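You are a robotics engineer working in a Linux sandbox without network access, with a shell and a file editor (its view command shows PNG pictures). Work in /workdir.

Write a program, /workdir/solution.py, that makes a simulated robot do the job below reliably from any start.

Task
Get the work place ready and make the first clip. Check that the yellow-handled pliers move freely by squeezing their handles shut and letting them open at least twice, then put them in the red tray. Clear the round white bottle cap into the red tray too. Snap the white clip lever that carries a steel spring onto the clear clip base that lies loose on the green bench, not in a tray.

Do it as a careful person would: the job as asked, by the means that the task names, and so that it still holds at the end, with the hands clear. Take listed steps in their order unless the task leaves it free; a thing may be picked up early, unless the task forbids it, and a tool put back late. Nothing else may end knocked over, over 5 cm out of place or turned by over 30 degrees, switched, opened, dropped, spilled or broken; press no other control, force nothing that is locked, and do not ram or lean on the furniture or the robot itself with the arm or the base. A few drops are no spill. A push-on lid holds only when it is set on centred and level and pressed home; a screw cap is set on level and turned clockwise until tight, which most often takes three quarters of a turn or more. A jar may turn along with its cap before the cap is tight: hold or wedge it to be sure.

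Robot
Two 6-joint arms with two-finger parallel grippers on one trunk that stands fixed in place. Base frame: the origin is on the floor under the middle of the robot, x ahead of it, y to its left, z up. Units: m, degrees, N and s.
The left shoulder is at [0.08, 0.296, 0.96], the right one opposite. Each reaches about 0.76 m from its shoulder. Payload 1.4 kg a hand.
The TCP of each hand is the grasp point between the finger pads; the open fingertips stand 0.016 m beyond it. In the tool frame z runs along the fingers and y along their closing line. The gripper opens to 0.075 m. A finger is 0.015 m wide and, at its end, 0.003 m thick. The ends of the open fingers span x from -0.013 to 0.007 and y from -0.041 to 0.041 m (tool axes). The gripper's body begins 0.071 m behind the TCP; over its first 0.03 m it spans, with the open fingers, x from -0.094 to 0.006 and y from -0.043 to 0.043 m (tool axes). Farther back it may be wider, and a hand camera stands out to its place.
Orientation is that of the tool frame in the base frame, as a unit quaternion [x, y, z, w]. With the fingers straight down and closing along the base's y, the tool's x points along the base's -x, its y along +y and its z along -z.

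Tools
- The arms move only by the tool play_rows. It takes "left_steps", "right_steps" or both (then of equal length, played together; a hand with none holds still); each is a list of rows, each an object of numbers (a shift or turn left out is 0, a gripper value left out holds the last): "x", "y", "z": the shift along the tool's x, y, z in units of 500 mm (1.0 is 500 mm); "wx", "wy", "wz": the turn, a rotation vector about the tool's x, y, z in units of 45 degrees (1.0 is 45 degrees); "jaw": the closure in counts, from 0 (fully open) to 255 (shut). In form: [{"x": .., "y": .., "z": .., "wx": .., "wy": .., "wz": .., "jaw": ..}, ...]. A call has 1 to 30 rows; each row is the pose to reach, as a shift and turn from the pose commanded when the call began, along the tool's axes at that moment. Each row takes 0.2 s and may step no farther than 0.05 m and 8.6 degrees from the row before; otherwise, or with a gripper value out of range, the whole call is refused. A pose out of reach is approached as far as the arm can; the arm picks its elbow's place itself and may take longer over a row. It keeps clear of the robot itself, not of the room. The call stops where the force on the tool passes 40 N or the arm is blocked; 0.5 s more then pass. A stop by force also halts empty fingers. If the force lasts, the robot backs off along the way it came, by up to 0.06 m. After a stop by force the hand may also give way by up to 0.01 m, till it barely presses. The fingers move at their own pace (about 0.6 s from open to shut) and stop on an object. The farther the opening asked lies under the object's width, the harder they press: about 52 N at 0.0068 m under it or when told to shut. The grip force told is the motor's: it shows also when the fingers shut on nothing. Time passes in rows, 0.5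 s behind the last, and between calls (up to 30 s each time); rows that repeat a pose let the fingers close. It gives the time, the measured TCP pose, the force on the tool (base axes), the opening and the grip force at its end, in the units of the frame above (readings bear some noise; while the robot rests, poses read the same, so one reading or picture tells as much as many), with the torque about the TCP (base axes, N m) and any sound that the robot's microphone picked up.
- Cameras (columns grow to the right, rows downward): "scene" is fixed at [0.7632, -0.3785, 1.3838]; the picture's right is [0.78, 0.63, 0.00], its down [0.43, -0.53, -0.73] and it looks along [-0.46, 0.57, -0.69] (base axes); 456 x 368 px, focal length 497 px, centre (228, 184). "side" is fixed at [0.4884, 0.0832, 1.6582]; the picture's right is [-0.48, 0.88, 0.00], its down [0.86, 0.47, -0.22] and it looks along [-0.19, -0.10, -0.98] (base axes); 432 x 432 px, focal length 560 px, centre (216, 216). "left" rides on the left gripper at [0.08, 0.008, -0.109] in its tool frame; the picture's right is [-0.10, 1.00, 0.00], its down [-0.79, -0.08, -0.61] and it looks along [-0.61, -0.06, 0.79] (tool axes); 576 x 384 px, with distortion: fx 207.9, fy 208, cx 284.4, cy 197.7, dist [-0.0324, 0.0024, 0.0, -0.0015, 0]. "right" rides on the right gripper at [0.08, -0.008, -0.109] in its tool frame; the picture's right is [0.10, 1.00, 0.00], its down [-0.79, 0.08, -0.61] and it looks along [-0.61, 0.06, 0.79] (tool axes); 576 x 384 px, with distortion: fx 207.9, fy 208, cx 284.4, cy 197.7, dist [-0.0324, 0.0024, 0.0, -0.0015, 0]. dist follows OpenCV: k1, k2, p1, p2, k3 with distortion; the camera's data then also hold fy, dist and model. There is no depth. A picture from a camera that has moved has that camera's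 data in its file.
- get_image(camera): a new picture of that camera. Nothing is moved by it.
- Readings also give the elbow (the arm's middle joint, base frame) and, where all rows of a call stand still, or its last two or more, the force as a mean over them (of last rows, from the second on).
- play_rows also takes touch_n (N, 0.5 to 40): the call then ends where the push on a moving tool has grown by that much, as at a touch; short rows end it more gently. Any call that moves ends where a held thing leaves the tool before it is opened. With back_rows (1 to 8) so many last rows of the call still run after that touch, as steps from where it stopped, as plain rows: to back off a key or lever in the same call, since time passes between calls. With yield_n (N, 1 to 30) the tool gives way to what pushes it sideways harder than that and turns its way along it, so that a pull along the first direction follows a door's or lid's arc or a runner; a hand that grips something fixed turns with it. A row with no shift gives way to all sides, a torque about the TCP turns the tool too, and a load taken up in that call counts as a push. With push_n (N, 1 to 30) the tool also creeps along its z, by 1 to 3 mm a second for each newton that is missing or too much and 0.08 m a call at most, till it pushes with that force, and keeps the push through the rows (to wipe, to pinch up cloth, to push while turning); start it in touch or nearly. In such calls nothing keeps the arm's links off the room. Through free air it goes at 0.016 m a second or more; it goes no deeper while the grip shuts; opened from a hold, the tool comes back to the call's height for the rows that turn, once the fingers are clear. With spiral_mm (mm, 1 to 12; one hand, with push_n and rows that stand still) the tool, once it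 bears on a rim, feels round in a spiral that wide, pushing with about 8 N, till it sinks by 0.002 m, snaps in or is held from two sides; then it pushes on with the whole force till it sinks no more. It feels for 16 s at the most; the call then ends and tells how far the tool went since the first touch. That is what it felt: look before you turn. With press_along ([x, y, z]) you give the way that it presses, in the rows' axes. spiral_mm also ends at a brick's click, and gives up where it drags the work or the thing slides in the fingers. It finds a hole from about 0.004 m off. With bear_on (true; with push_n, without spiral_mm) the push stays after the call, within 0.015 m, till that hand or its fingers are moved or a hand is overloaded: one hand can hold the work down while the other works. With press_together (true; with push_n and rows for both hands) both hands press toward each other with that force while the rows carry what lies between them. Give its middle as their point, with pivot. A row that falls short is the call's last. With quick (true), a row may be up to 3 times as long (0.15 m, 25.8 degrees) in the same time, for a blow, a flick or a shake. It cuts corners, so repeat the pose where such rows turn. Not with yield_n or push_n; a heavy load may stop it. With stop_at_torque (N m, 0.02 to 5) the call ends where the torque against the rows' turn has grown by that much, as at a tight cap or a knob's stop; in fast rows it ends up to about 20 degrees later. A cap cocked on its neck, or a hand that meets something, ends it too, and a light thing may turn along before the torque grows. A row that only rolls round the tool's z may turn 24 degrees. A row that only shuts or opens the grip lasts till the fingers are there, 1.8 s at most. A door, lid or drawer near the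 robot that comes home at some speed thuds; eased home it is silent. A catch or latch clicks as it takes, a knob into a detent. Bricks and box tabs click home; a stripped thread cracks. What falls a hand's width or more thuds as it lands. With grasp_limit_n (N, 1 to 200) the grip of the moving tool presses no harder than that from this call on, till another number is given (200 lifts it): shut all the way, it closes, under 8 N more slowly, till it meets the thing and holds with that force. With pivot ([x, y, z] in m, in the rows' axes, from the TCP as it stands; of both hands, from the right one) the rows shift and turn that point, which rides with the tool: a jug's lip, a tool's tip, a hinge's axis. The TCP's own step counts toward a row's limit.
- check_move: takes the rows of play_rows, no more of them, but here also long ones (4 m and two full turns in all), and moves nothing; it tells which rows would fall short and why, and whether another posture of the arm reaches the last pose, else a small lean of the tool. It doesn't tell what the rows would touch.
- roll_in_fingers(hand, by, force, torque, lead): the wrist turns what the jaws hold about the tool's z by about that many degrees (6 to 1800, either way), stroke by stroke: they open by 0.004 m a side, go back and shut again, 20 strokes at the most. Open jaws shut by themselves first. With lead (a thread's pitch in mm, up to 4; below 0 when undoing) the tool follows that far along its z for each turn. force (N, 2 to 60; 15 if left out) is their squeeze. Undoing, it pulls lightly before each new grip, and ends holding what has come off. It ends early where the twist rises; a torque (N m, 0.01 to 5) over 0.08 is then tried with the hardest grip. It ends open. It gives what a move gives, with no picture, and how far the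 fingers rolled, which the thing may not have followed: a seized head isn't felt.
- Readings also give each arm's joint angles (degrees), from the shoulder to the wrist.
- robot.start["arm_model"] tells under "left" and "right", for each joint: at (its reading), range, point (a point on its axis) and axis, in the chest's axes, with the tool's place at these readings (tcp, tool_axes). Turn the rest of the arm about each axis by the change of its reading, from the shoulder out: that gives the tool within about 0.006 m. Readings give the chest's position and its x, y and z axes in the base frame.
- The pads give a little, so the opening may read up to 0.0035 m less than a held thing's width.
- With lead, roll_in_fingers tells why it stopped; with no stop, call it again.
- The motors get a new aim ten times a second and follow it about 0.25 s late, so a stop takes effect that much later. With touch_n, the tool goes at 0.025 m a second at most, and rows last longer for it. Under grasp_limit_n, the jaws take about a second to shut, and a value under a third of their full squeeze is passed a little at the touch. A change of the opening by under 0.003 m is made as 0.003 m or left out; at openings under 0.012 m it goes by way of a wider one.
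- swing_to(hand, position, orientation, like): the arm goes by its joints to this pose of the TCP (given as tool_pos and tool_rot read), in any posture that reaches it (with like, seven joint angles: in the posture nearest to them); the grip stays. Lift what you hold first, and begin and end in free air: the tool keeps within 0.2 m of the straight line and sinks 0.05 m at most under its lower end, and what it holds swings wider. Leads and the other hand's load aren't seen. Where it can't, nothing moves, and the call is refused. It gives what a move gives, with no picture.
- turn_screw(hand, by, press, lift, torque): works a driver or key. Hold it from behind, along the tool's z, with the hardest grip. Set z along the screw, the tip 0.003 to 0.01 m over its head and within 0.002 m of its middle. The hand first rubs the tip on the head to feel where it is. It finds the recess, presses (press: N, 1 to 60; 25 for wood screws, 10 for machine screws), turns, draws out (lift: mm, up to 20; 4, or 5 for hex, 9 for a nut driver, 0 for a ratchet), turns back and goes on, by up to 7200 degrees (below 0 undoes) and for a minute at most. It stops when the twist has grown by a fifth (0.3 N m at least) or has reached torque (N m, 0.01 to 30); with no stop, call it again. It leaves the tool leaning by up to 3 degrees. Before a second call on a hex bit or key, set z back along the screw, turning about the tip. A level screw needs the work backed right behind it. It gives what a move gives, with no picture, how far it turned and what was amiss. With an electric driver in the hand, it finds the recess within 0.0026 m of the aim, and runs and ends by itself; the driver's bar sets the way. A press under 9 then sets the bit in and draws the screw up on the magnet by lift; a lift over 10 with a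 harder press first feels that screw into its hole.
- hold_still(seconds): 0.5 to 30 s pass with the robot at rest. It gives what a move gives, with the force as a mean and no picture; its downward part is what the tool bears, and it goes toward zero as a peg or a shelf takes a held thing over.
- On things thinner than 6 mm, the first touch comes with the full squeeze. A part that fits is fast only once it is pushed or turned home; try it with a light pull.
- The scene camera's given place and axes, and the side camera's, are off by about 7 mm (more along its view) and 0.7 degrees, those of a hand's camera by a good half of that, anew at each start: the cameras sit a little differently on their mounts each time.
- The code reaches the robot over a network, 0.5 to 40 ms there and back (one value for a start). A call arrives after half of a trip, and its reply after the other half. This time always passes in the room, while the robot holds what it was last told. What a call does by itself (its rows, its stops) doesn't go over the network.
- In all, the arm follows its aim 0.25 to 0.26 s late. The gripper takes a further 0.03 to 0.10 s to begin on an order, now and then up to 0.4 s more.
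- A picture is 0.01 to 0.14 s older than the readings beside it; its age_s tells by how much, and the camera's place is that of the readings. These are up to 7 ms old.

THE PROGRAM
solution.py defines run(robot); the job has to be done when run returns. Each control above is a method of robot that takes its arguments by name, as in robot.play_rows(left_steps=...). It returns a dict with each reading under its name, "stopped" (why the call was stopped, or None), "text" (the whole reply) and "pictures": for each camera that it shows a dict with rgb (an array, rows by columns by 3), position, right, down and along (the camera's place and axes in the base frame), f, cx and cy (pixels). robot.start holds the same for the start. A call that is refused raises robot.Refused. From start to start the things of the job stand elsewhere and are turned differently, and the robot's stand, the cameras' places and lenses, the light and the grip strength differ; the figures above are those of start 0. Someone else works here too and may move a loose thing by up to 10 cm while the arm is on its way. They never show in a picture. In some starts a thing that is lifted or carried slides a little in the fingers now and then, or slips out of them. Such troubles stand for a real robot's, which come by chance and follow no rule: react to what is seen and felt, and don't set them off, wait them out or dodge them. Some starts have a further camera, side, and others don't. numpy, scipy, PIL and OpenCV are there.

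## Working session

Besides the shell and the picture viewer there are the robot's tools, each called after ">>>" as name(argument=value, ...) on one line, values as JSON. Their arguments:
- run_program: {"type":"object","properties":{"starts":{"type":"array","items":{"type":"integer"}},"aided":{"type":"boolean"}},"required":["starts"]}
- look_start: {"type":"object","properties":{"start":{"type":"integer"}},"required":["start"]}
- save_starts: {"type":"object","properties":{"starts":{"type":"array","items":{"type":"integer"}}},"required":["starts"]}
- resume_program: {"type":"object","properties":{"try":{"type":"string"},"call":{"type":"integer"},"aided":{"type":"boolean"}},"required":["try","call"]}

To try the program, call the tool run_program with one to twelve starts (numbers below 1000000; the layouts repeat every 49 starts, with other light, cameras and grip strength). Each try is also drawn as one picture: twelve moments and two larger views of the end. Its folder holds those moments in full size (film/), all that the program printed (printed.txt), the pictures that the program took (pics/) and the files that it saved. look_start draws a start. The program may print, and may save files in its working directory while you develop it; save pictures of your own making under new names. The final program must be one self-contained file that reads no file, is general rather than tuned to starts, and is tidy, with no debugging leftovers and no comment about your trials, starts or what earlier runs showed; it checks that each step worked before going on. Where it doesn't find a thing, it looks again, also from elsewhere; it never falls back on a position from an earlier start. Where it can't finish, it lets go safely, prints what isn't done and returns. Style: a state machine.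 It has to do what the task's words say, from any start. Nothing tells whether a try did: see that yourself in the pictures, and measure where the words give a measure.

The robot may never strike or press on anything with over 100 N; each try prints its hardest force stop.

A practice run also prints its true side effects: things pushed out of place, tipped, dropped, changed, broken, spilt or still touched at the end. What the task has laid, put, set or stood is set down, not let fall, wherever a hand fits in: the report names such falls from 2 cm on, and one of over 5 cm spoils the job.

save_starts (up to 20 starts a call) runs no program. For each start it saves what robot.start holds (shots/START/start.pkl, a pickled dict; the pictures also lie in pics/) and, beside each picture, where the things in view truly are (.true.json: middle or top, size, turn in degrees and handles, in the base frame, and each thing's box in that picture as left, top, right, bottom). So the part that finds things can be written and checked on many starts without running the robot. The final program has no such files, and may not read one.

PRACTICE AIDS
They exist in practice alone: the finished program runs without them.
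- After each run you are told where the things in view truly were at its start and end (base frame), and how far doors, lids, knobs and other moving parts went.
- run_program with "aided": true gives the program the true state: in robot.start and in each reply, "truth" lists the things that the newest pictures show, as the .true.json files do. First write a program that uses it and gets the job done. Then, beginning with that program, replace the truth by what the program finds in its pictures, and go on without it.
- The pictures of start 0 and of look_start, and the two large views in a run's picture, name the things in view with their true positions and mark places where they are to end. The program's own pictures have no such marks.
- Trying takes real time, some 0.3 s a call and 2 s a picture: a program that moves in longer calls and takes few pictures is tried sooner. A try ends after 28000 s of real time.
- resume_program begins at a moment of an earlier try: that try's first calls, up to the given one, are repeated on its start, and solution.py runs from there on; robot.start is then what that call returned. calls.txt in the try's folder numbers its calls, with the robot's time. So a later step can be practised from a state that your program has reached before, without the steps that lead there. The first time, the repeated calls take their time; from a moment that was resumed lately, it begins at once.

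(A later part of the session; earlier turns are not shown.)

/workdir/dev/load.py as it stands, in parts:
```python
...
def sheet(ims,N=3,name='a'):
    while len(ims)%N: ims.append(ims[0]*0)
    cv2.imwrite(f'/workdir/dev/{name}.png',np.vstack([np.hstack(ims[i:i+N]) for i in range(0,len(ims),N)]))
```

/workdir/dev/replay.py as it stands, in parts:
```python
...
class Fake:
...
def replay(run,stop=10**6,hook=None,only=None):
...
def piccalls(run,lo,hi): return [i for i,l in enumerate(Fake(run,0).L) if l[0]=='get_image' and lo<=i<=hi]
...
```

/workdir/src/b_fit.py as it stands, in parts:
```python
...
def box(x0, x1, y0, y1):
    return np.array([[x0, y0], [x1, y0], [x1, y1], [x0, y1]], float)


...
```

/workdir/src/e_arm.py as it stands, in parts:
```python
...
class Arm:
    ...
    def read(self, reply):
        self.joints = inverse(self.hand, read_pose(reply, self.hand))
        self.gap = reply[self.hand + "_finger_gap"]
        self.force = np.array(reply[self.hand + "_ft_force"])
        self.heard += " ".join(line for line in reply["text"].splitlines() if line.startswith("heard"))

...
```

```bash
cd /workdir && cat dev/dbg.py dev/quiet.py dev/rec.py dev/mk.sh dev/replay.py dev/t1.py dev/t2.py
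```

```text
import time as _time
def _wrap(cls,name,after):
    old=getattr(cls,name)
    def new(self,*a,**k):
        t=_time.process_time(); r=old(self,*a,**k); after(self,r,_time.process_time()-t,*a,**k); return r
    setattr(cls,name,new)
RB=[None]
def P(*a): print('[%d]'%RB[0].n,*a,flush=True)
def _tp(n):
    try: return RB[0].tp(n)
    except KeyError: return np.zeros(3),0,0
def _opt(o):
    if not o.hand: return 'none'
    r=o.grasp.tool.rot; return '%s ease %.1f face %.0f lean %.0f bank %.0f'%(o.hand,o.ease,heading(r[:,0]),np.degrees(np.arcsin(-r[2,0])),np.degrees(np.arcsin(r[2,1])))+(' goal %s %.0f'%((o.goal.pos[:2]*1000).round(),o.goal.yaw) if o.goal else '')
def _err(E,k):
    p,y,t=_tp(k.name); e=E.place(k); c=e({'pliers':[.0165,-.011,0]}.get(k.name,[0,0,0]))*1000
    return '%s %s %.0f'%(k.name,(c-p)[:2].round(),wrap(e.yaw-y) if k.period==360 else 0)
_wrap(Job,'survey',lambda s,r,t:P('survey %.0fs'%t,[_err(s.estimate,k) for k in s.estimate.things()]))
_wrap(Planner,'relay',lambda s,r,t,k,o:P('relay %.1fs'%t,k.name,_opt(r)))
_wrap(Worker,'choose',lambda s,r,t,k,o:P('choose',k.name,_opt(r)))
_wrap(Worker,'find',lambda s,r,t,*k:P('found',_err(s.estimate,r),r in KINDS))
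_wrap(Worker,'reach',lambda s,r,t,k,o:P('reached',k.name,'miss',((s.estimate.place(k)@o.grasp.tool).pos-r.tool.pos)*-1000 if k.period else '','q',r.joints.round()))
_wrap(Worker,'take',lambda s,r,t,k,o,**kw:P('took',k.name,'gap %.1f'%(r.gap*1000),'held',r.held.pos*1000))
_wrap(Worker,'confirm',lambda s,r,t,a,k:P('confirmed',_err(s.estimate,k),'true z,tilt',_tp(k.name)[0][2],_tp(k.name)[2]))
def _tr():
    (a,ya,ta),(b,yb,tb)=_tp('lever'),_tp('base'); return 'T %s %d %d|%d'%(((a-b)@turn(z=yb)+[2.8,0,-1]).round(),wrap(ya-yb),ta,tb)
_wrap(Seating,'stand_behind',lambda s,r,t:P('behind gap %.1f'%(s.arm.gap*1000),'held',s.arm.held.pos*1000,'q',s.arm.joints.round(),_tr()))
_wrap(Seating,'line_up',lambda s,r,t,aim,h,w:P('  lined aim',aim*1000,'at',s.offset()*1000))
_rp=Seating.rests_on_posts
def _l(s):
    s.z0=s.offset()[2]*1000; _rp(s)
Seating.rests_on_posts=_l
_wrap(Odds,'missed_at',lambda s,r,t,l:P('  missed at',l*1000,'z %.1f'%RB[0].seat.z0,_tr()))
_wrap(Seating,'__init__',lambda s,r,t,*a:setattr(RB[0],'seat',s))
_wrap(Seating,'feel_posts',lambda s,r,t:P('  felt at z %.1f'%s.z0))
_wrap(Seating,'dips_in',lambda s,r,t:r and P('  IN',s.offset()*1000))
_bf=Seating.base_end_from
def _b(s,p):
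    s.last=r=_bf(s,p); return r
Seating.base_end_from=_b
_wrap(Seating,'base_comes_along',lambda s,r,t:P('pull',r,None if s.last is None else s.last*1000,_tr(),'base z',_tp('base')[0][2]))
_press=Arm.press
def _p(a,f,pt=FINGERTIP):
    _press(a,f,pt); P('    press',f,'z %.1f'%((a.tool(pt)[2]-.754)*1000),'Fz',a.force[2],'gap %.1f'%(a.gap*1000),a.heard[-20:])
Arm.press=_p
def run(robot):
    RB[0]=rb=Rec(robot)
    try:
        job=Job(rb)
        for st in globals().get('SKIP',()): job.machine[st]=(lambda:None,)+job.machine[st][1:]
        job.run()
    finally: rb.save()
_wrap(Worker,'set_down',lambda s,r,t,a,g,o,f,*k:P('set down',f.name))
_wrap(Arm,'lower_onto',lambda s,r,t,h,**k:P('  lowered',r,'%.1f above, Fz %.1f'%((s.tool(FINGERTIP)[2]-h)*1000,s.force[2])))

_run0=run
def run(robot):
    import sys,io,builtins
    real=sys.stdout; sys.stdout=f=open('dbg.txt','w')
    try: _run0(robot)
    finally:
        sys.stdout=real; f.close()
        L=open('dbg.txt').read().splitlines(); print('\n'.join([l for l in L if l.startswith(('Setback','Not','The job'))][-6:]))

import pickle, time
np.set_printoptions(precision=2,suppress=True,linewidth=200)
class Rec:
    """records all calls"""
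    def __init__(s,robot):
        s.r=robot; s.start=robot.start; s.Refused=robot.Refused; s.n=0; s.t0=time.time(); s.f=open('log.pkl','wb'); pickle.dump(('start',{},robot.start),s.f); s.truth={}; s.note(robot.start)
    def note(s,r):
        for t in r.get('truth',[]): s.truth[t['name']]=t
    def __getattr__(s,n):
        def f(**k):
            if time.time()-s.t0>globals().get('WALL',2100): raise RuntimeError('wall limit')
            try: r=getattr(s.r,n)(**k)
            except s.Refused as e:
                s.n+=1; pickle.dump((n,k,{'refused':str(e)}),s.f); raise
            s.n+=1; pickle.dump((n,k,r),s.f); s.note(r)
            snd=[l for l in r.get('text','').split('\n') if 'sound' in l.lower() or 'microph' in l.lower() or 'out of reach' in l]
            if r.get('stopped') or snd: print('   [call %d]'%s.n,r.get('stopped'),[l[:150] for l in snd])
            return r
        return f
    def save(s): s.f.close()
    def tp(s,n):
        t=s.truth[{'tray':'red reject tray','pliers':'long-nose pliers','cap':'white bottle cap','base':'clear clip base','lever':'sprung white clip lever'}[n]]
        return np.array(t['centre'])*1000,t['yaw'],t['tilt']
cd /workdir; cat src/[a-z]_*.py dev/rec.py "$@" > solution.py
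# usage: exec this, then job=replay(run,stop) ; the logged replies are fed in order
exec(open('/workdir/dev/load.py').read())
def read_log(run):
    f=open(glob.glob(f'/workdir/runs/{run}/log.pkl')[0],'rb'); L=[]
    while True:
        try: x=pickle.load(f)
        except (EOFError,pickle.UnpicklingError): return L
        if isinstance(x,list): return x
        L.append(x)
class Stop(Exception): pass
class Fake:
    class Refused(Exception): pass
    def __init__(s,run,stop):
        s.L=read_log(run); s.start=s.L[0][2]; s.i=0; s.stop=stop; s.extra=0
    def __getattr__(s,n):
        def f(**k):
            s.i+=1
            if s.i>s.stop or s.i>=len(s.L): s.i-=1; raise Stop('end')
            if s.L[s.i][0]!=n and n=='play_rows':
                s.i-=1; s.extra+=1
                if s.extra>40: raise Stop('diverged')
                return [l for l in s.L[:s.i+1] if l[0]!='get_image'][-1][2]
            while s.L[s.i][0]!=n:
                for a in s.job.arms.values(): a.read(s.L[s.i][2])
                s.i+=1
            s.extra=0
            if n=='get_image' and k!=s.L[s.i][1]: raise Stop('other camera')
            if 'refused' in s.L[s.i][2]: raise s.Refused(s.L[s.i][2]['refused'])
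            return s.L[s.i][2]
        return f
def replay(run,stop=10**6,hook=None,only=None):
    global FK
    FK=Fake(run,stop)
    if only: Job.STATES={k:v for k,v in Job.STATES.items() if k in only}
    FK.job=job=Job(FK)
    if hook: hook(job)
    try: job.run()
    except Stop as e: print('stopped:',e,FK.i)
    return job
def verbose(lo,hi):
    old=Sighting.__init__
    def new(s,view,kind,guess):
        old(s,view,kind,guess)
        if lo<=FK.i<=hi: print('  [%d] fit %s like %.2f shown %.2f size %.0f moved %s %.0f'%(FK.i,kind.name,s.likeness,s.shown,s.size,((s.pose.pos-guess.pos)*1000).round(1),wrap(s.pose.yaw-guess.yaw)))
    Sighting.__init__=new
    ot=Estimate.take_sighting
    def ts(E,s):
        r=s.measure_of(E.camera(s.view),E.place(s.kind))-s.measure; ok=ot(E,s)
        if lo<=FK.i<=hi: print('  [%d]   take %s res %.1f %.1f %.1f %.1f%% %s'%(FK.i,s.kind.name,r[0],r[1],wrap(r[2]) if s.kind.period else 0,r[3]*100,'' if ok else 'REJ'))
        return ok
    Estimate.take_sighting=ts
    tr=Eyes.track
    def t(e,view,kind):
        r=tr(e,view,kind)
        if lo<=FK.i<=hi and e.estimate.knows(kind) and not r: print('  [%d] track %s failed; shows %.2f doubt %.1f'%(FK.i,kind.name,kind.share_shown(view,e.estimate.place(kind)),1000*e.estimate.doubt(view,kind)))
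        return r
    Eyes.track=t
def overlay(view,parts,K=3,margin=25,size=None):
    uv=np.vstack([view.pixels(p(s.points)) for s,p in parts]); lo=np.maximum(uv.min(0)-margin,0).astype(int); hi=np.minimum(uv.max(0)+margin,view.rgb.shape[1::-1]).astype(int)
    if size: K=min(size[0]/(hi-lo)[0],size[1]/(hi-lo)[1])
    im=cv2.resize(np.uint8(view.rgb[lo[1]:hi[1],lo[0]:hi[0],::-1]),None,fx=K,fy=K,interpolation=cv2.INTER_CUBIC)
    lab=np.zeros(im.shape[:2],np.uint8); n=0
    for s,p in parts:
        for m,c in zip(s.materials,s.loops(p)): cv2.fillPoly(lab,[np.round(((view.pixels(c)-lo+.5)*K-.5)*16).astype(np.int32)],m and m+n,cv2.LINE_8,4)
        n+=5
    e=(lab!=np.roll(lab,1,0))|(lab!=np.roll(lab,1,1)); im[e]=(255,0,255)
    if size: im=cv2.copyMakeBorder(im,0,900,0,900,0)[:size[1],:size[0]]
    return im
def collect(calls,names=None):
    out=[]; old=Sighting.__init__
    def new(s,view,kind,guess):
        old(s,view,kind,guess)
        if FK.i in calls and (names is None or kind.name in names): s.call=FK.i; s.cam=view.pose; out.append(s)
    Sighting.__init__=new
    return out
def draw(S,size=(500,330),N=3):
    ims=[]
    for s in S:
        im=overlay(s.view.from_pose(s.cam),s.kind.parts(s.pose),size=size); cv2.putText(im,'%d %s %.2f'%(s.call,s.kind.name,s.likeness),(3,16),0,.55,(0,255,255),2); ims.append(im)
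    sheet(ims,N)
def pics(run,calls,size=(400,267)):
    L=Fake(run,0).L; ims=[]
    for i in calls:
        im=cv2.resize(np.uint8(L[i][2]['pictures'][L[i][1]['camera']]['rgb'][...,::-1]),size,interpolation=cv2.INTER_AREA); cv2.putText(im,'%s:%d'%(run[-2:],i),(3,16),0,.55,(0,255,255),2); ims.append(im)
    return ims
def piccalls(run,lo,hi): return [i for i,l in enumerate(Fake(run,0).L) if l[0]=='get_image' and lo<=i<=hi]
def moves(run,names=('long-nose pliers','white bottle cap','clear clip base','sprung white clip lever','red reject tray')):
    last={}
    for i,(n,k,r) in enumerate(Fake(run,0).L):
        for t in r.get('truth',[]):
            if t['name'] in names:
                p=np.array(t['centre'])*1000; o=last.get(t['name'])
                if o is not None and (np.linalg.norm(p-o[1])>4 or abs(wrap(t['yaw']-o[2]))>8): print('  %s moved between %d and %d: %s yaw %d tilt %d'%(t['name'],o[0],i,(p-o[1]).round(),wrap(t['yaw']-o[2]),t['tilt']))
                last[t['name']]=(i,p,t['yaw'])
def roommap(job,K=3):
    R=job.room; H=np.zeros(GRID_SIZE[:2]); d=R.solid.data; c=R.cells(d); np.maximum.at(H,tuple(c.T),d[:,2]-BENCH_Z+.005)
    im=cv2.applyColorMap(np.uint8(np.clip(H/.145*255,0,255)),cv2.COLORMAP_JET); im[H==0]=(60,60,60); im[(H==0)&(R.elbow_room>0)]=(200,200,200)
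    im=cv2.resize(im,None,fx=K,fy=K,interpolation=cv2.INTER_NEAREST)
    px=lambda p:(((p-GRID_CORNER)[...,:2]/CELL+.5)*K)[...,::-1].round().astype(np.int32)
    for k in job.estimate.things():
        for c in k.shape.loops(job.estimate.place(k)@k.rest): cv2.polylines(im,[np.ascontiguousarray(px(c))],True,(0,0,0))
    return im,px
def with_down_look(after=None):
    lift=Seating.lift
    def l(s):
        s.see_base_end()
        if after: after(s)
        lift(s)
    Seating.lift=l
def truth():
    T={}
    for l in FK.L[max(0,FK.i-30):FK.i+1]:
        for t in l[2].get('truth',[]): T[t['name']]=t
    return T
exec(open('/workdir/dev/replay.py').read())
run,lo,hi=sys.argv[1],int(sys.argv[2]),int(sys.argv[3])
L=read_log(run)
for i in range(lo,hi+1):
    n,k,r=L[i]
    T={t['name']:t for t in r.get('truth',[])}
    tr=' '.join('%s %s y%d t%d'%(a,(np.array(T[b]['centre'])*1000).round(1),T[b]['yaw'],T[b]['tilt']) for a,b in TN.items() if b in T and a in sys.argv[4:])
    if n=='get_image': print(i,'img',k['camera'],tr); continue
    h='left' if 'left_steps' in k else 'right'
    p=read_pose(r,h)
    print(i,h[0],len(k[h+'_steps']),'tip',(p(FINGERTIP)*1000).round(1),'F',r[h+'_ft_force'],'gap %.1f'%(r[h+'_finger_gap']*1000),tr,[l for l in r['text'].splitlines() if l.startswith('heard')] or '')
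exec(open('/workdir/dev/replay.py').read())
run,lo,hi=sys.argv[1],int(sys.argv[2]),int(sys.argv[3])
verbose(lo,hi); S=collect(range(lo,hi+1),sys.argv[4:] or None)
job=replay(run,hi)
if S: draw(S[-9:],size=(400,270))
```

```bash
cd /workdir && cat runs/039_start13/dbg.txt | cut -c1-170 | grep -v "lined aim" | head -120
```

```text
[16] survey 14s ['pliers [-3. -1.] -3', 'cap [-4. -0.] 0', 'base [-4. -1.] -0', 'tray [-4. -0.] 0', 'lever [-4. -1.] 0']
[16] choose pliers left ease 11.3 face 180 lean 20 bank 0
[28]   lowered True -0.9 above, Fz 4.1
[41] reached pliers miss [-0.42  0.37  0.34] q [-36.  49.  82.  27. -12. -22.]
[53] confirmed pliers [-5. -1.] -3 true z,tilt 755.0 0
[53] choose pliers right ease 10.7 face 0 lean 30 bank 0 goal [498. -96.] -116
[67]   lowered True -2.7 above, Fz 3.7
[71] reached pliers miss [ 0.68 -0.47 -0.29] q [38. 59. 64. 47. 30. 78.]
[74] took pliers gap 16.3 held [ 3.24  0.   18.88]
[82]   lowered True 0.4 above, Fz 4.8
[85] set down pliers
[88] confirmed pliers [-7. -5.] -4 true z,tilt 772.0 16
[88] choose cap right ease 6.3 face -140 lean 32 bank 0 goal [532. -95.] -40
[101]   lowered True -0.2 above, Fz 4.3
[110] reached cap miss  q [33. 66. 53. 25.  4.  5.]
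[113] took cap gap 28.1 held [ 4.04  0.   21.64]
[118]   lowered True 0.2 above, Fz 4.0
[121] set down cap
[124] confirmed cap [-6. -3.] 0 true z,tilt 759.0 0
[124] choose lever left ease 10.4 face 0 lean 18 bank 0
[124] relay 1.5s base left ease 6.1 face 150 lean 38 bank 0 goal [450. 100.] 60
[138]   lowered True 1.0 above, Fz 4.3
[150] reached base miss [-0.61  0.23  0.42] q [-30.  62.  61.  46.  35.  81.]
Setback in snapping the lever onto the base: the fingers missed the base
Setback in snapping the lever onto the base: no camera shows the base
[174] found base [-7. -1.] -1 True
[174] choose lever left ease 10.4 face 0 lean 18 bank 0
[174] choose base left ease 11.9 face 0 lean 5 bank 0
[183]   lowered True -1.9 above, Fz 3.6
[193] reached lever miss [-0.14  0.09 -0.39] q [-21.  54.  73.  42.  15.  69.]
[196] took lever gap 14.3 held [ 6.88  0.   13.96]
[201] behind gap 14.3 held [ 8.19  0.1  13.96] q [-26.  39.  97.  41.   2. 105.] T [-0.  0. 13.] -1 2|164
[212]   felt at z 1.0
[239]   missed at [ 1.54 -0.05] z 3.5 T [-0.  0.  4.] 0 5|175
Setback in snapping the lever onto the base: the base is not where it was
[266]   lowered True -2.8 above, Fz 4.7
[269] set down lever
[269] choose lever left ease 11.4 face 0 lean 18 bank 0
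[269] choose base left ease 10.3 face 0 lean 5 bank 0
[279]   lowered True 1.7 above, Fz 5.5
[289] reached lever miss [0.26 0.61 0.29] q [-24.  46.  89.  27. -14. -30.]
[292] took lever gap 16.0 held [ 6.93  0.   14.65]
[297] behind gap 13.9 held [ 8.67 -0.13 14.65] q [-21.  40.  95.  42.   2. 100.] T [-2.  1. 12.] 0 14|164
[318]   felt at z 0.0
[332]   missed at [-3.12  0.2 ] z 2.8 T [-9.  1.  2.] 0 11|169
[360]   missed at [-1.58  0.06] z 4.1 T [-9.  0.  2.] 0 12|168
[387]   missed at [-3.65  0.63] z 3.6 T [-10.   1.   1.] 0 11|169
[394] behind gap 14.1 held [ 8.16 -0.1  14.65] q [-21.  40.  96.  41.   2. 100.] T [-1. -0. 11.] 0 15|164
[410]   missed at [-2.04 -0.18] z 2.6 T [-9. -0.  2.] 2 12|168
[425]   missed at [-1.68  0.76] z 4.2 T [-8.  1.  2.] 2 12|168
[432]   missed at [-1.12  0.78] z 4.3 T [-7.  1.  2.] 2 13|167
[439] behind gap 14.1 held [ 8.17  0.01 14.65] q [-21.  41.  95.  42.   2.  97.] T [-1. -0. 10.] 0 15|166
[466]   missed at [-2.17  1.39] z 2.6 T [-8. -0.  2.] 6 11|168
[481]   missed at [-1.88  0.34] z 3.8 T [-8. -2.  2.] 7 12|168
[492]   missed at [-2.25  0.18] z 3.9 T [-8. -2.  2.] 7 12|168
[499] behind gap 14.1 held [ 8.11  0.07 14.65] q [-21.  42.  93.  42.   1.  90.] T [-14.  -3.   8.] 5 16|164
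[518]   IN [-0.13 -2.7   0.8 ]
[519]     press 5 z 0.1 Fz 5.8 gap 14.1 
[520]     press 9 z -1.2 Fz 8.6 gap 14.1 
[521]     press 13 z -2.1 Fz 13.3 gap 14.1 
[522]     press 16 z -3.0 Fz 15.0 gap 14.1 
[523]     press 19 z -4.0 Fz 19.5 gap 14.1 
[524]     press 22 z -5.2 Fz 21.7 gap 14.1 
[525]     press 26 z -7.3 Fz 25.4 gap 14.1 
[526]     press 1 z 0.0 Fz 3.5 gap 14.1 
[528] pull False [-1.6  -3.93  0.  ] T [-15.   2.   9.] -9 21|164 base z 752.0
Setback in snapping the lever onto the base: the lever did not snap onto the base
[534]   lowered True -1.8 above, Fz 4.6
[537] set down lever
[537] choose lever left ease 11.4 face 0 lean 18 bank 0
[537] choose base left ease 4.3 face 0 lean 5 bank 0
[546]   lowered True 3.2 above, Fz 6.5
[559] reached lever miss [0.11 0.51 0.18] q [-19.  39. 102.  23. -17. -37.]
[562] took lever gap 14.3 held [ 6.81  0.   14.59]
[571] behind gap 14.3 held [11.    0.05 14.59] q [-23.  41.  95.  42.   1. 101.] T [-2.  1. 14.] -1 14|164
[578]   felt at z 1.0
[605]   missed at [2.73 0.66] z 4.6 T [-2.  1.  3.] 0 7|173
[633]   missed at [1.76 0.23] z 5.1 T [-0.  0.  4.] 0 1|179
[661]   missed at [2.01 0.82] z 5.3 T [-1.  1.  4.] 1 5|176
Setback in snapping the lever onto the base: the base is not where it was
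[676]   lowered True -5.0 above, Fz 5.6
[679] set down lever
[679] choose lever left ease 11.4 face 0 lean 18 bank 0
[679] relay 1.5s base left ease 10.9 face 180 lean -10 bank 0 goal [450. 100.] 60
```

```bash
cd /workdir && cat runs/039_start4/dbg.txt | cut -c1-170 | grep -v "lined aim" | head -120
```

```text
[16] survey 12s ['tray [-6. -5.] 0', 'pliers [-6. -5.] -3', 'cap [-5. -5.] 0', 'base [-5. -6.] -1', 'lever [-3. -5.] -1']
[16] choose pliers left ease 11.9 face 0 lean 10 bank 0
Setback in checking the pliers: the pliers is not where it was
[30] found pliers [-6. -5.] -2 True
[30] choose pliers left ease 11.9 face 0 lean 10 bank 0
[46]   lowered True -2.0 above, Fz 4.6
[53] reached pliers miss [0.17 0.75 0.24] q [-26.  47.  86.  38.  -4. -33.]
[65] confirmed pliers [-7. -4.] -3 true z,tilt 755.0 0
[65] relay 1.7s pliers left ease 10.6 face 0 lean 10 bank 0 goal [426.  35.] 150
[73]   lowered True -0.2 above, Fz 4.6
[86] reached pliers miss [ 0.63 -0.33  0.06] q [-29.  57.  68.  46.  -4. -29.]
[89] took pliers gap 16.3 held [ 3.11  0.   18.08]
[93]   lowered True -1.2 above, Fz 3.8
[96] set down pliers
[99] confirmed pliers [-6. -4.] -3 true z,tilt 755.0 0
[99] choose pliers right ease 11.5 face 180 lean -0 bank 0 goal [ 496. -124.] -4
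[115]   lowered True -3.7 above, Fz 4.5
[123] reached pliers miss [-0.08  0.27  0.36] q [48. 58. 66. 52.  1. 99.]
[126] took pliers gap 16.3 held [-1.94  0.   17.84]
[143]   lowered True -0.7 above, Fz 3.7
[146] set down pliers
[149] confirmed pliers [-2. -4.] -3 true z,tilt 772.0 15
[149] choose cap right ease 8.0 face -120 lean 36 bank 0 goal [482. -93.] 60
[157]   lowered True -1.1 above, Fz 5.1
[177] reached cap miss  q [32. 57. 72. 14. 18. 20.]
[180] took cap gap 27.8 held [ 4.68  0.   20.3 ]
[192]   lowered True -1.5 above, Fz 3.8
[195] set down cap
[198] confirmed cap [-5. -6.] 0 true z,tilt 759.0 0
[198] choose lever left ease 11.4 face 0 lean 18 bank 0
[198] relay 1.1s base right ease 0.7 face 150 lean 44 bank 0 goal [450. 100.] 60
[215]   lowered True -0.1 above, Fz 4.3
[222] reached base miss [ 0.28 -0.06 -0.06] q [28. 67. 58.  7. -1. -6.]
[225] took base gap 13.8 held [ 3.71  0.   19.24]
[228]   lowered True 0.4 above, Fz 3.8
[231] set down base
[234] confirmed base [-5. -4.] 1 true z,tilt 753.0 0
[234] choose base left ease 6.0 face 0 lean 5 bank 0
[247]   lowered True -1.5 above, Fz 5.0
[255] reached lever miss [-0.03 -0.07 -0.28] q [-20.  47.  86.  38.  18.  64.]
[258] took lever gap 14.3 held [ 6.89  0.   14.08]
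[264] behind gap 14.3 held [ 6.85  0.05 14.08] q [ -32.   46.   87.   50.   -3. -113.] T [ 1.  0. 10.] 0 2|0
[279]   felt at z 3.2
[299]   missed at [-0.97 -0.42] z 3.6 T [-1. -3.  4.] 10 2|1
[322]   missed at [-0.87 -0.25] z 3.9 T [-1. -3.  4.] 10 3|1
[337]   missed at [-0.74  0.14] z 4.0 T [-0. -3.  3.] 16 4|1
[346] behind gap 14.3 held [ 6.79  0.04 14.08] q [ -29.   45.   88.   50.   -2. -118.] T [ 0. 12. 10.] 16 3|0
[358]   missed at [-0.02 -1.05] z 4.9 T [ 2. -1.  5.] 16 1|0
[379]   missed at [0.67 0.19] z 2.7 T [1. 1. 4.] 14 1|1
[386]   missed at [-0.11 -0.06] z 3.9 T [ 1. -0.  4.] 15 1|1
[395] behind gap 14.3 held [ 6.79  0.06 14.08] q [ -29.   45.   88.   50.   -2. -118.] T [-2. 12.  8.] 15 3|0
[415]   missed at [-0.4  -0.33] z 3.6 T [-0. -0.  4.] 16 1|1
[420]   missed at [ 0.11 -0.26] z 4.0 T [ 1. -0.  4.] 17 1|1
[431]   missed at [-0.57  0.29] z 3.7 T [-0.  1.  4.] 18 1|1
[444] behind gap 14.3 held [ 6.75  0.03 14.08] q [ -29.   45.   88.   50.   -2. -118.] T [-1. 17.  9.] 18 3|0
[460]   missed at [0.3  0.11] z 3.5 T [1. 2. 4.] 16 2|1
[467]   missed at [-0.25  0.12] z 3.7 T [-0.  1.  4.] 16 2|1
[480]   missed at [-1.04 -0.17] z 4.1 T [-1.  0.  3.] 18 2|0
[492] behind gap 14.3 held [ 6.64 -0.   14.08] q [ -29.   45.   89.   50.   -2. -118.] T [-3. 18. 10.] 22 4|0
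[514]   missed at [-0.56  0.54] z 3.4 T [-0.  1.  4.] 23 2|1
[524]   missed at [-2.06  0.48] z 3.7 T [-2.  1.  4.] 25 2|1
[531]   missed at [-0.7  -0.37] z 3.7 T [-0. -0.  4.] 24 2|2
[540] behind gap 14.3 held [ 6.69  0.03 14.08] q [ -29.   45.   89.   50.   -2. -118.] T [-2. 18. 10.] 22 4|0
[556]   missed at [-0.02  0.15] z 3.8 T [-0.  1.  3.] 21 3|2
[571]   missed at [-0.78 -0.46] z 3.7 T [-0.  1.  4.] 22 2|2
[580]   missed at [-1.53 -0.41] z 3.7 T [-1. -0.  4.] 23 2|2
[589] behind gap 14.3 held [ 6.67  0.05 14.08] q [ -29.   45.   89.   50.   -2. -118.] T [-3. 19.  9.] 22 4|0
[601]   missed at [-0.12 -0.67] z 4.1 T [-0.  1.  3.] 23 2|2
[614]   missed at [-2.18 -0.31] z 3.7 T [-2. -0.  4.] 23 2|2
[637]   missed at [-1.01  0.15] z 3.8 T [-0.  1.  4.] 24 1|1
[650] behind gap 14.3 held [ 6.66 -0.01 14.08] q [ -28.   45.   90.   50.   -1. -118.] T [-4. 21. 10.] 25 5|0
[662]   missed at [ 0.86 -0.16] z 3.6 T [2. 1. 4.] 25 3|2
[683]   missed at [0.37 0.69] z 3.8 T [1. 1. 4.] 24 3|2
[692]   missed at [-1.34  0.05] z 4.2 T [-0.  1.  3.] 25 3|1
[701] behind gap 14.3 held [ 6.66  0.05 14.08] q [ -28.   45.   90.   50.   -2. -118.] T [-5. 22.  9.] 27 5|0
[711]   missed at [ 0.77 -1.07] z 5.4 T [2. 0. 5.] 24 3|0
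[724]   missed at [0.17 0.52] z 2.8 T [1. 1. 5.] 24 3|0
[747]   missed at [0.03 0.13] z 3.4 T [1. 1. 4.] 24 3|2
[756] behind gap 14.3 held [ 6.66  0.05 14.08] q [ -29.   45.   89.   50.   -2. -118.] T [-4. 19.  9.] 24 5|0
[774]   missed at [-0.78  0.14] z 4.3 T [-1.  1.  4.] 23 3|0
[791]   missed at [1.02 0.29] z 3.2 T [2. 1. 4.] 22 4|2
```

```bash
cd /workdir && for s in 8 16 19 45 28 35 44 20 38 27; do echo "== $s"; cat runs/039_start$s/dbg.txt | cut -c1-150 | grep -E "Setback|relay|choose base|took base|reached base|pull|IN|done" ; done; python dev/t1.py 039_start13 138 156 base
```

```text
== 8
[117] relay 1.7s base left ease 2.6 face 30 lean 38 bank 0 goal [425.  75.] 90
[140] reached base miss [-0.51 -0.1   0.56] q [-34.  55.  78.  15.  23.  31.]
[143] took base gap 13.0 held [ 8.17  0.   15.92]
[155] choose base left ease 9.9 face 0 lean 5 bank 0
Setback in snapping the lever onto the base: the fingers missed the lever
[179] choose base left ease 10.5 face 0 lean 5 bank 0
Setback in snapping the lever onto the base: the fingers missed the lever
[203] relay 2.8s lever left ease 10.4 face 180 lean -10 bank 0 goal [400. 175.] -120
[234] choose base left ease 10.0 face 0 lean 5 bank 0
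[428]   IN [1.79 0.4  1.33]
[435] pull True [ 0.06 -0.32  0.  ] T [ 0. -1.  0.] 0 2|2 base z 759.0
The job is done.
== 16
[97] relay 2.6s cap right ease 1.8 face 160 lean 24 bank 0 goal [525. -75.] 0
[141] relay 1.1s base left ease 6.6 face -150 lean 38 bank 0 goal [425.  75.] -120
[156] reached base miss [ 0.45 -0.07  0.22] q [-20.  59.  71.  14. -14. -19.]
Setback in snapping the lever onto the base: the fingers missed the base
[164] relay 1.3s base right ease 2.1 face -30 lean 44 bank 0 goal [450. 100.] -120
[201] reached base miss [-0.05 -0.69 -0.41] q [34. 70. 52. 11.  8.  9.]
[204] took base gap 13.6 held [ 7.76  0.   14.74]
[216] choose base left ease 9.4 face 0 lean 5 bank 0
[525]   IN [-0.08 -2.1   1.5 ]
[532] pull True [0.48 0.01 0.  ] T [ 1.  0. -0.] -1 3|3 base z 761.0
The job is done.
== 19
[145] relay 2.3s base left ease 9.8 face 180 lean 38 bank 0 goal [450. 100.] 60
[164] reached base miss [-0.47  0.39 -0.47] q [-31.  63.  61.  28.  27.  41.]
[167] took base gap 13.7 held [ 2.04  0.   19.49]
[177] choose base left ease 12.0 face 0 lean 5 bank 0
[244]   IN [-1.7   1.67  1.61]
[252] pull True [-0.96 -0.14  0.  ] T [0. 1. 0.] 0 6|5 base z 761.0
The job is done.
== 45
Setback in checking the pliers: the pliers is not where it was
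Setback in putting the pliers in the tray: right arm: the pliers slipped out of the fingers
[146] relay 3.0s cap right ease 4.9 face -160 lean 41 bank 0 goal [550. -50.] 30
[182] relay 1.7s base left ease 8.0 face 30 lean 10 bank 0 goal [425.  50.] 60
[215] reached base miss [ 0.12  0.22 -0.42] q [-28.  62.  57.  51.  -1. -17.]
Setback in snapping the lever onto the base: the fingers missed the base
[223] relay 2.1s lever left ease 3.4 face 0 lean 30 bank 0 goal [425. 150.] 150
[223] relay 1.6s base left ease 2.1 face -15 lean 30 bank 0 goal [400. 100.] 120
Setback in snapping the lever onto the base: the base is not where it was
[228] relay 1.5s base left ease 11.2 face 0 lean 20 bank 0 goal [425.  50.] 60
[268] reached base miss [ 0.03  0.13 -0.28] q [-29.  52.  77.  42.  19.  65.]
[271] took base gap 13.8 held [ 8.2   0.   15.95]
[287] choose base left ease 11.1 face 0 lean 5 bank 0
[467]   IN [0.19 6.07 1.24]
[476] pull True [ 0.39 -0.61  0.  ] T [0. 1. 0.] 3 5|5 base z 764.0
The job is done.
== 28
Setback in checking the pliers: the pliers is not where it was
Setback in checking the pliers: left arm: stopped in row 3 (left hand): the held thing left the tool; the commanded pose is now the measured one
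Setback in checking the pliers: the pliers is not where it was
[193] relay 3.5s cap right ease 3.5 face 180 lean 41 bank 0 goal [550. -25.] 90
[258] relay 1.5s base left ease 11.3 face 0 lean 20 bank 0 goal [400. 150.] 120
[288] reached base miss [0.21 0.23 0.82] q [-23.  38. 105.  26.  14.  43.]
[291] took base gap 13.5 held [ 9.27  0.   16.65]
[305] choose base left ease 12.0 face 0 lean 5 bank 0
[360]   IN [0.43 0.46 1.35]
[367] pull True [0.3 0.1 0. ] T [-0.  1. -1.] 1 4|4 base z 762.0
The job is done.
== 35
[16] relay 2.6s pliers left ease 11.9 face 0 lean 10 bank 0 goal [410.  -1.] 60
Setback in putting the cap in the tray: the cap is not where it was
Setback in putting the cap in the tray: the cap is not where it was
[167] choose base left ease 12.0 face 0 lean 5 bank 0
[215]   IN [0.5  0.57 0.71]
[223] pull True [-0.17 -0.6   0.  ] T [ 1. -0. -0.] -2 5|5 base z 762.0
The job is done.
== 44
[146] relay 2.4s base right ease 8.4 face -15 lean 38 bank 0 goal [450. 100.] -120
[179] reached base miss [-0.51  2.12 -0.55] q [30. 63. 64. 18. 15. 19.]
[182] took base gap 13.3 held [ 9.67  0.   13.44]
[193] choose base left ease 12.0 face 0 lean 5 bank 0
[251]   IN [0.95 0.02 1.78]
[257] pull True [-0.09  1.23  0.  ] T [-1. -0. -0.] 2 6|5 base z 762.0
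The job is done.
== 20
[126] relay 1.9s base left ease 11.7 face 180 lean 10 bank 0 goal [375. 125.] 60
[148] reached base miss [-0.72  0.05  0.06] q [-25.  35. 109.  34.  10.  89.]
[151] took base gap 13.7 held [-0.23  0.   18.2 ]
[161] choose base left ease 12.0 face 0 lean 5 bank 0
[282]   IN [-0.27  0.39  1.41]
[290] pull True [-0.45 -1.01  0.  ] T [ 1. -0. -1.] 1 6|6 base z 763.0
The job is done.
== 38
Setback in putting the pliers in the tray: the pliers is not where it was
[140] relay 1.5s base left ease 9.0 face 15 lean 20 bank 0 goal [425.  50.] 60
[162] reached base miss [-0.25 -0.74  0.37] q [-32.  60.  61.  41. -13. -41.]
[165] took base gap 13.6 held [ 9.21  0.   16.21]
[176] choose base left ease 12.0 face 0 lean 5 bank 0
[345]   IN [0.51 1.06 0.78]
[352] pull True [-0.05  0.07  0.  ] T [-0. -0.  0.] 0 2|2 base z 760.0
The job is done.
== 27
[85] relay 3.6s cap right ease 2.8 face 100 lean 12 bank 0 goal [ 475. -100.] 0
[125] choose base left ease 4.2 face 0 lean 5 bank 0
Setback in snapping the lever onto the base: row 1 steps farther than a row can; nothing moved
[180] relay 1.5s base left ease 11.5 face 180 lean -0 bank 0 goal [375. 125.] 60
[202] reached base miss [-0.5   0.56 -0.25] q [ -33.   33.  113.   30.   -1. -100.]
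[205] took base gap 13.8 held [-1.61  0.   16.78]
[219] choose base left ease 12.0 face 0 lean 5 bank 0
[335]   IN [-0.15  1.02  0.74]
[342] pull True [0.04 0.13 0.  ] T [ 1. -0.  0.] 0 3|3 base z 761.0
The job is done.
138 l 7 tip [557.2  93.4 757. ] F [-2.9, 2.0, 4.3] gap 27.7 base [557. 103. 753.] y79 t0 
139 l 1 tip [558.6  92.7 759.2] F [7.3, -4.1, -1.7] gap 27.9 base [557. 103. 753.] y79 t0 
140 img left base [557. 103. 753.] y79 t0
141 l 1 tip [559.2  92.4 758.7] F [-0.8, 0.7, -1.0] gap 27.9 base [557. 103. 753.] y79 t0 
142 l 1 tip [559.5  92.3 759. ] F [3.8, -2.7, 0.0] gap 27.9 base [557. 103. 753.] y79 t0 
143 l 1 tip [558.8  92.3 758.8] F [0.8, 1.0, -1.0] gap 27.9 base [557. 103. 753.] y79 t0 
144 l 1 tip [559.5  91.3 759.6] F [2.4, -1.0, -0.8] gap 27.9 base [557. 103. 753.] y79 t0 
145 img left base [557. 103. 753.] y79 t0
146 l 1 tip [558.4  92.6 757.7] F [-2.4, 2.2, 2.0] gap 27.9 base [557. 103. 753.] y79 t0 
147 l 1 tip [559.8  90.6 759.9] F [7.8, -4.7, -1.4] gap 27.9 base [557. 103. 753.] y79 t0 
148 l 1 tip [558.   92.6 758.4] F [-4.6, 4.0, 0.2] gap 27.9 base [557. 103. 753.] y79 t0 
149 l 1 tip [558.8  93.6 759.3] F [1.7, -0.5, -0.5] gap 27.9 base [557. 103. 753.] y79 t0 
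150 l 1 tip [558.7  92.6 759.8] F [-4.2, 2.3, -1.0] gap 27.9 base [557. 103. 753.] y79 t0 
151 l 5 tip [560.4  92.  761.2] F [1.4, -2.0, 0.2] gap 8.8 base [557. 103. 754.] y103 t5 
152 l 2 tip [560.4  92.  761.2] F [1.4, -1.8, -0.5] gap 8.8 base [557. 103. 754.] y103 t5 
153 l 1 tip [560.1  92.1 761.1] F [0.9, -0.7, 0.8] gap 8.8 base [556. 103. 754.] y103 t5 
154 l 3 tip [559.7  92.5 760.9] F [0.9, -0.5, 0.2] gap 18.9 base [560. 100. 754.] y102 t5 
155 l 6 tip [559.1  93.1 802.1] F [0.6, 0.5, -3.5] gap 18.9 base [559. 100. 790.] y100 t22 
156 l 5 tip [558.6  94.  889.7] F [-10.5, 8.0, -3.9] gap 18.9 base [555. 102. 872.] y98 t34 
```

```bash
cd /workdir && python dev/t1.py 039_start13 156 166 base; python dev/t1.py 039_start16 153 162 base;  python dev/t1.py 039_start45 212 222 base; cat > dev/t.py <<'E'
exec(open('/workdir/dev/replay.py').read())
def crop(run,i,box=(180,90,390,290),K=2):
    L=Fake(run,0).L; im=np.uint8(L[i][2]['pictures'][L[i][1]['camera']]['rgb'][...,::-1])[box[1]:box[3],box[0]:box[2]]
    im=cv2.resize(im,None,fx=K,fy=K,interpolation=cv2.INTER_CUBIC); cv2.putText(im,'%s:%d'%(run[-2:],i),(3,16),0,.55,(0,255,255),2); return im
ims=[]
for run,lo,hi in (('039_start13',141,160),('039_start16',150,164),('039_start45',205,222)):
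    c=piccalls(run,lo,hi); print(run,c)
    ims+=[crop(run,c[0]),crop(run,c[1])]
sheet(ims,2)
E
python dev/t.py
```

```text
156 l 5 tip [558.6  94.  889.7] F [-10.5, 8.0, -3.9] gap 18.9 base [555. 102. 872.] y98 t34 
157 l 16 tip [424.8  94.4 880.4] F [5.0, -2.5, 0.5] gap 74.6 base [399.  95. 866.] y23 t60 
158 img left base [399.  95. 866.] y23 t60
159 l 15 tip [422.1 123.7 862.7] F [-2.5, -0.4, -1.0] gap 74.6 base [437. 103. 848.] y131 t62 
160 img left base [437. 103. 848.] y131 t62
161 l 2 tip [421.6 124.5 895.9] F [-4.0, 1.0, -3.5] gap 74.6 base [437. 104. 881.] y131 t61 
162 l 9 tip [ 355.1  300.3 1127.3] F [1.6, -2.0, 3.3] gap 74.6 base [ 348.  269. 1103.] y52 t42 
163 r 1 tip [ 351.9 -302.7 1125.7] F [-2.2, 1.5, -3.7] gap 75.0 base [ 348.  269. 1104.] y52 t41 
164 r 10 tip [425.  -92.  880.4] F [-2.3, -1.2, -0.2] gap 75.0 base [ 348.  270. 1104.] y52 t40 
165 img right base [ 348.  270. 1104.] y52 t40
166 r 15 tip [ 422.6 -125.2  862.8] F [0.0, -0.2, -1.0] gap 75.0 base [ 348.  270. 1104.] y52 t37 
153 l 2 tip [601.4  66.8 756.5] F [-0.2, 1.2, 4.8] gap 27.6 base [601.  67. 753.] y-73 t0 
154 l 1 tip [603.4  65.9 758.6] F [5.6, -2.5, -1.6] gap 27.8 base [601.  67. 753.] y-73 t0 
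155 img left base [601.  67. 753.] y-73 t0
156 img left base [601.  67. 753.] y-73 t0
157 l 5 tip [606.5  63.9 763.1] F [1.7, -0.7, -1.1] gap 0.0 base [603.  67. 753.] y-105 t0 
158 l 2 tip [606.5  63.9 763.2] F [1.3, -0.1, -0.7] gap 0.0 base [603.  67. 753.] y-105 t0 
159 l 1 tip [606.7  64.7 762.5] F [1.2, -0.2, -0.3] gap 0.0 base [603.  67. 753.] y-105 t0 
160 l 3 tip [606.7  64.4 762.6] F [0.1, -0.1, 0.0] gap 10.0 base [603.  67. 753.] y-105 t0 
161 l 6 tip [605.9  65.7 803.1] F [1.5, -0.8, -2.6] gap 10.0 base [603.  67. 753.] y-105 t0 
162 l 5 tip [603.7  67.  892.3] F [-1.8, 1.0, -2.5] gap 10.0 base [603.  67. 753.] y-105 t0 
212 l 1 tip [503.3  72.6 753.3] F [-5.3, 2.6, 1.8] gap 28.3 base [500.  85. 753.] y104 t0 
213 l 1 tip [503.4  72.2 753.7] F [6.9, -3.9, 1.1] gap 28.3 base [500.  85. 753.] y104 t0 
214 l 1 tip [503.3  72.2 753.6] F [6.5, -4.0, 0.5] gap 28.3 base [500.  85. 753.] y104 t0 
215 l 1 tip [503.5  72.2 753.8] F [7.8, -4.8, 0.9] gap 28.3 base [500.  85. 753.] y104 t0 
216 l 5 tip [503.   71.1 753.5] F [-0.4, 0.6, 0.3] gap 0.0 base [482.  90. 753.] y-144 t0 
217 l 2 tip [503.   71.1 753.5] F [-0.6, -0.2, -0.1] gap 0.0 base [482.  90. 753.] y-144 t0 
218 l 1 tip [510.   68.  761.1] F [2.5, -0.8, -0.2] gap 0.0 base [482.  90. 753.] y-144 t0 
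219 l 3 tip [509.4  67.7 760.9] F [0.4, 0.6, 0.8] gap 9.9 base [482.  90. 753.] y-144 t0 
220 l 6 tip [513.3  65.7 805.5] F [1.3, -0.1, -2.4] gap 9.9 base [482.  90. 753.] y-144 t0 
221 l 5 tip [506.   70.5 886.9] F [2.9, -1.9, -1.0] gap 9.9 base [482.  90. 753.] y-144 t0 
222 l 3 tip [428.8  88.5 883.5] F [8.2, -4.1, 1.9] gap 74.4 base [482.  90. 753.] y-144 t0 
039_start13 [145, 158, 160]
039_start16 [155, 156, 164]
039_start45 [208]Traceback (most recent call last):
  File "/workdir/dev/t.py", line 8, in <module>
    ims+=[crop(run,c[0]),crop(run,c[1])]
                                  ~^^^
IndexError: list index out of range
```

```bash
cd /workdir && cat > dev/t.py <<'E'
exec(open('/workdir/dev/replay.py').read())
def crop(run,i,box=(200,130,370,290),K=2.4):
    L=Fake(run,0).L; im=np.uint8(L[i][2]['pictures'][L[i][1]['camera']]['rgb'][...,::-1])[box[1]:box[3],box[0]:box[2]]
    im=cv2.resize(im,None,fx=K,fy=K,interpolation=cv2.INTER_CUBIC); cv2.putText(im,'%s:%d'%(run[-2:],i),(3,16),0,.55,(0,255,255),2); return im
ims=[]
for run,hi in (('039_start13',150),('039_start16',156),('039_start45',215),('039_start8',140),('039_start4',222),('039_start16',201)):
    c=piccalls(run,0,hi); print(run,c[-1])
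    ims+=[crop(run,c[-1])]
sheet(ims,3)
E
python dev/t.py; python dev/t1.py 039_start45 196 212 base
```

```text
039_start13 145
039_start16 156
039_start45 208
039_start8 132
039_start4 222
039_start16 200
196 l 1 tip [502.   73.  762.7] F [9.5, -5.1, -2.4] gap 28.3 base [500.  85. 753.] y104 t0 
197 l 1 tip [503.6  70.5 766.9] F [0.5, -0.8, -1.1] gap 28.3 base [500.  85. 753.] y104 t0 
198 l 7 tip [506.8  68.5 753.1] F [-6.0, 4.4, 3.3] gap 28.3 base [500.  85. 753.] y104 t0 
199 l 3 tip [511.3  67.  757.9] F [2.8, -1.7, -0.1] gap 28.3 base [500.  85. 753.] y104 t0 
200 l 4 tip [512.   66.1 753.8] F [6.1, -2.9, 3.9] gap 28.3 base [500.  85. 753.] y104 t0 
201 l 1 tip [512.   66.2 753.9] F [6.3, -3.5, 2.4] gap 28.3 base [500.  85. 753.] y104 t0 
202 img left base [500.  85. 753.] y104 t0
203 l 1 tip [501.8  71.7 753.4] F [5.3, -3.1, 2.1] gap 28.3 base [500.  85. 753.] y104 t0 
204 l 1 tip [501.8  71.6 753.2] F [4.5, -2.7, 2.3] gap 28.3 base [500.  85. 753.] y104 t0 
205 l 1 tip [501.8  72.2 753. ] F [-4.2, 2.3, 0.8] gap 28.3 base [500.  85. 753.] y104 t0 
206 l 1 tip [501.7  72.  753.1] F [-3.7, 1.7, 1.0] gap 28.3 base [500.  85. 753.] y104 t0 
207 l 1 tip [502.9  71.6 753.7] F [10.0, -5.7, 1.2] gap 28.3 base [500.  85. 753.] y104 t0 
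208 img left base [500.  85. 753.] y104 t0
209 l 1 tip [502.9  72.1 753.5] F [4.1, -3.4, 1.8] gap 28.3 base [500.  85. 753.] y104 t0 
210 l 1 tip [502.7  71.9 753.4] F [1.4, 0.3, 1.8] gap 28.3 base [500.  85. 753.] y104 t0 
211 l 1 tip [502.4  72.1 753.2] F [-10.3, 5.5, 1.8] gap 28.3 base [500.  85. 753.] y104 t0 
212 l 1 tip [503.3  72.6 753.3] F [-5.3, 2.6, 1.8] gap 28.3 base [500.  85. 753.] y104 t0 
```

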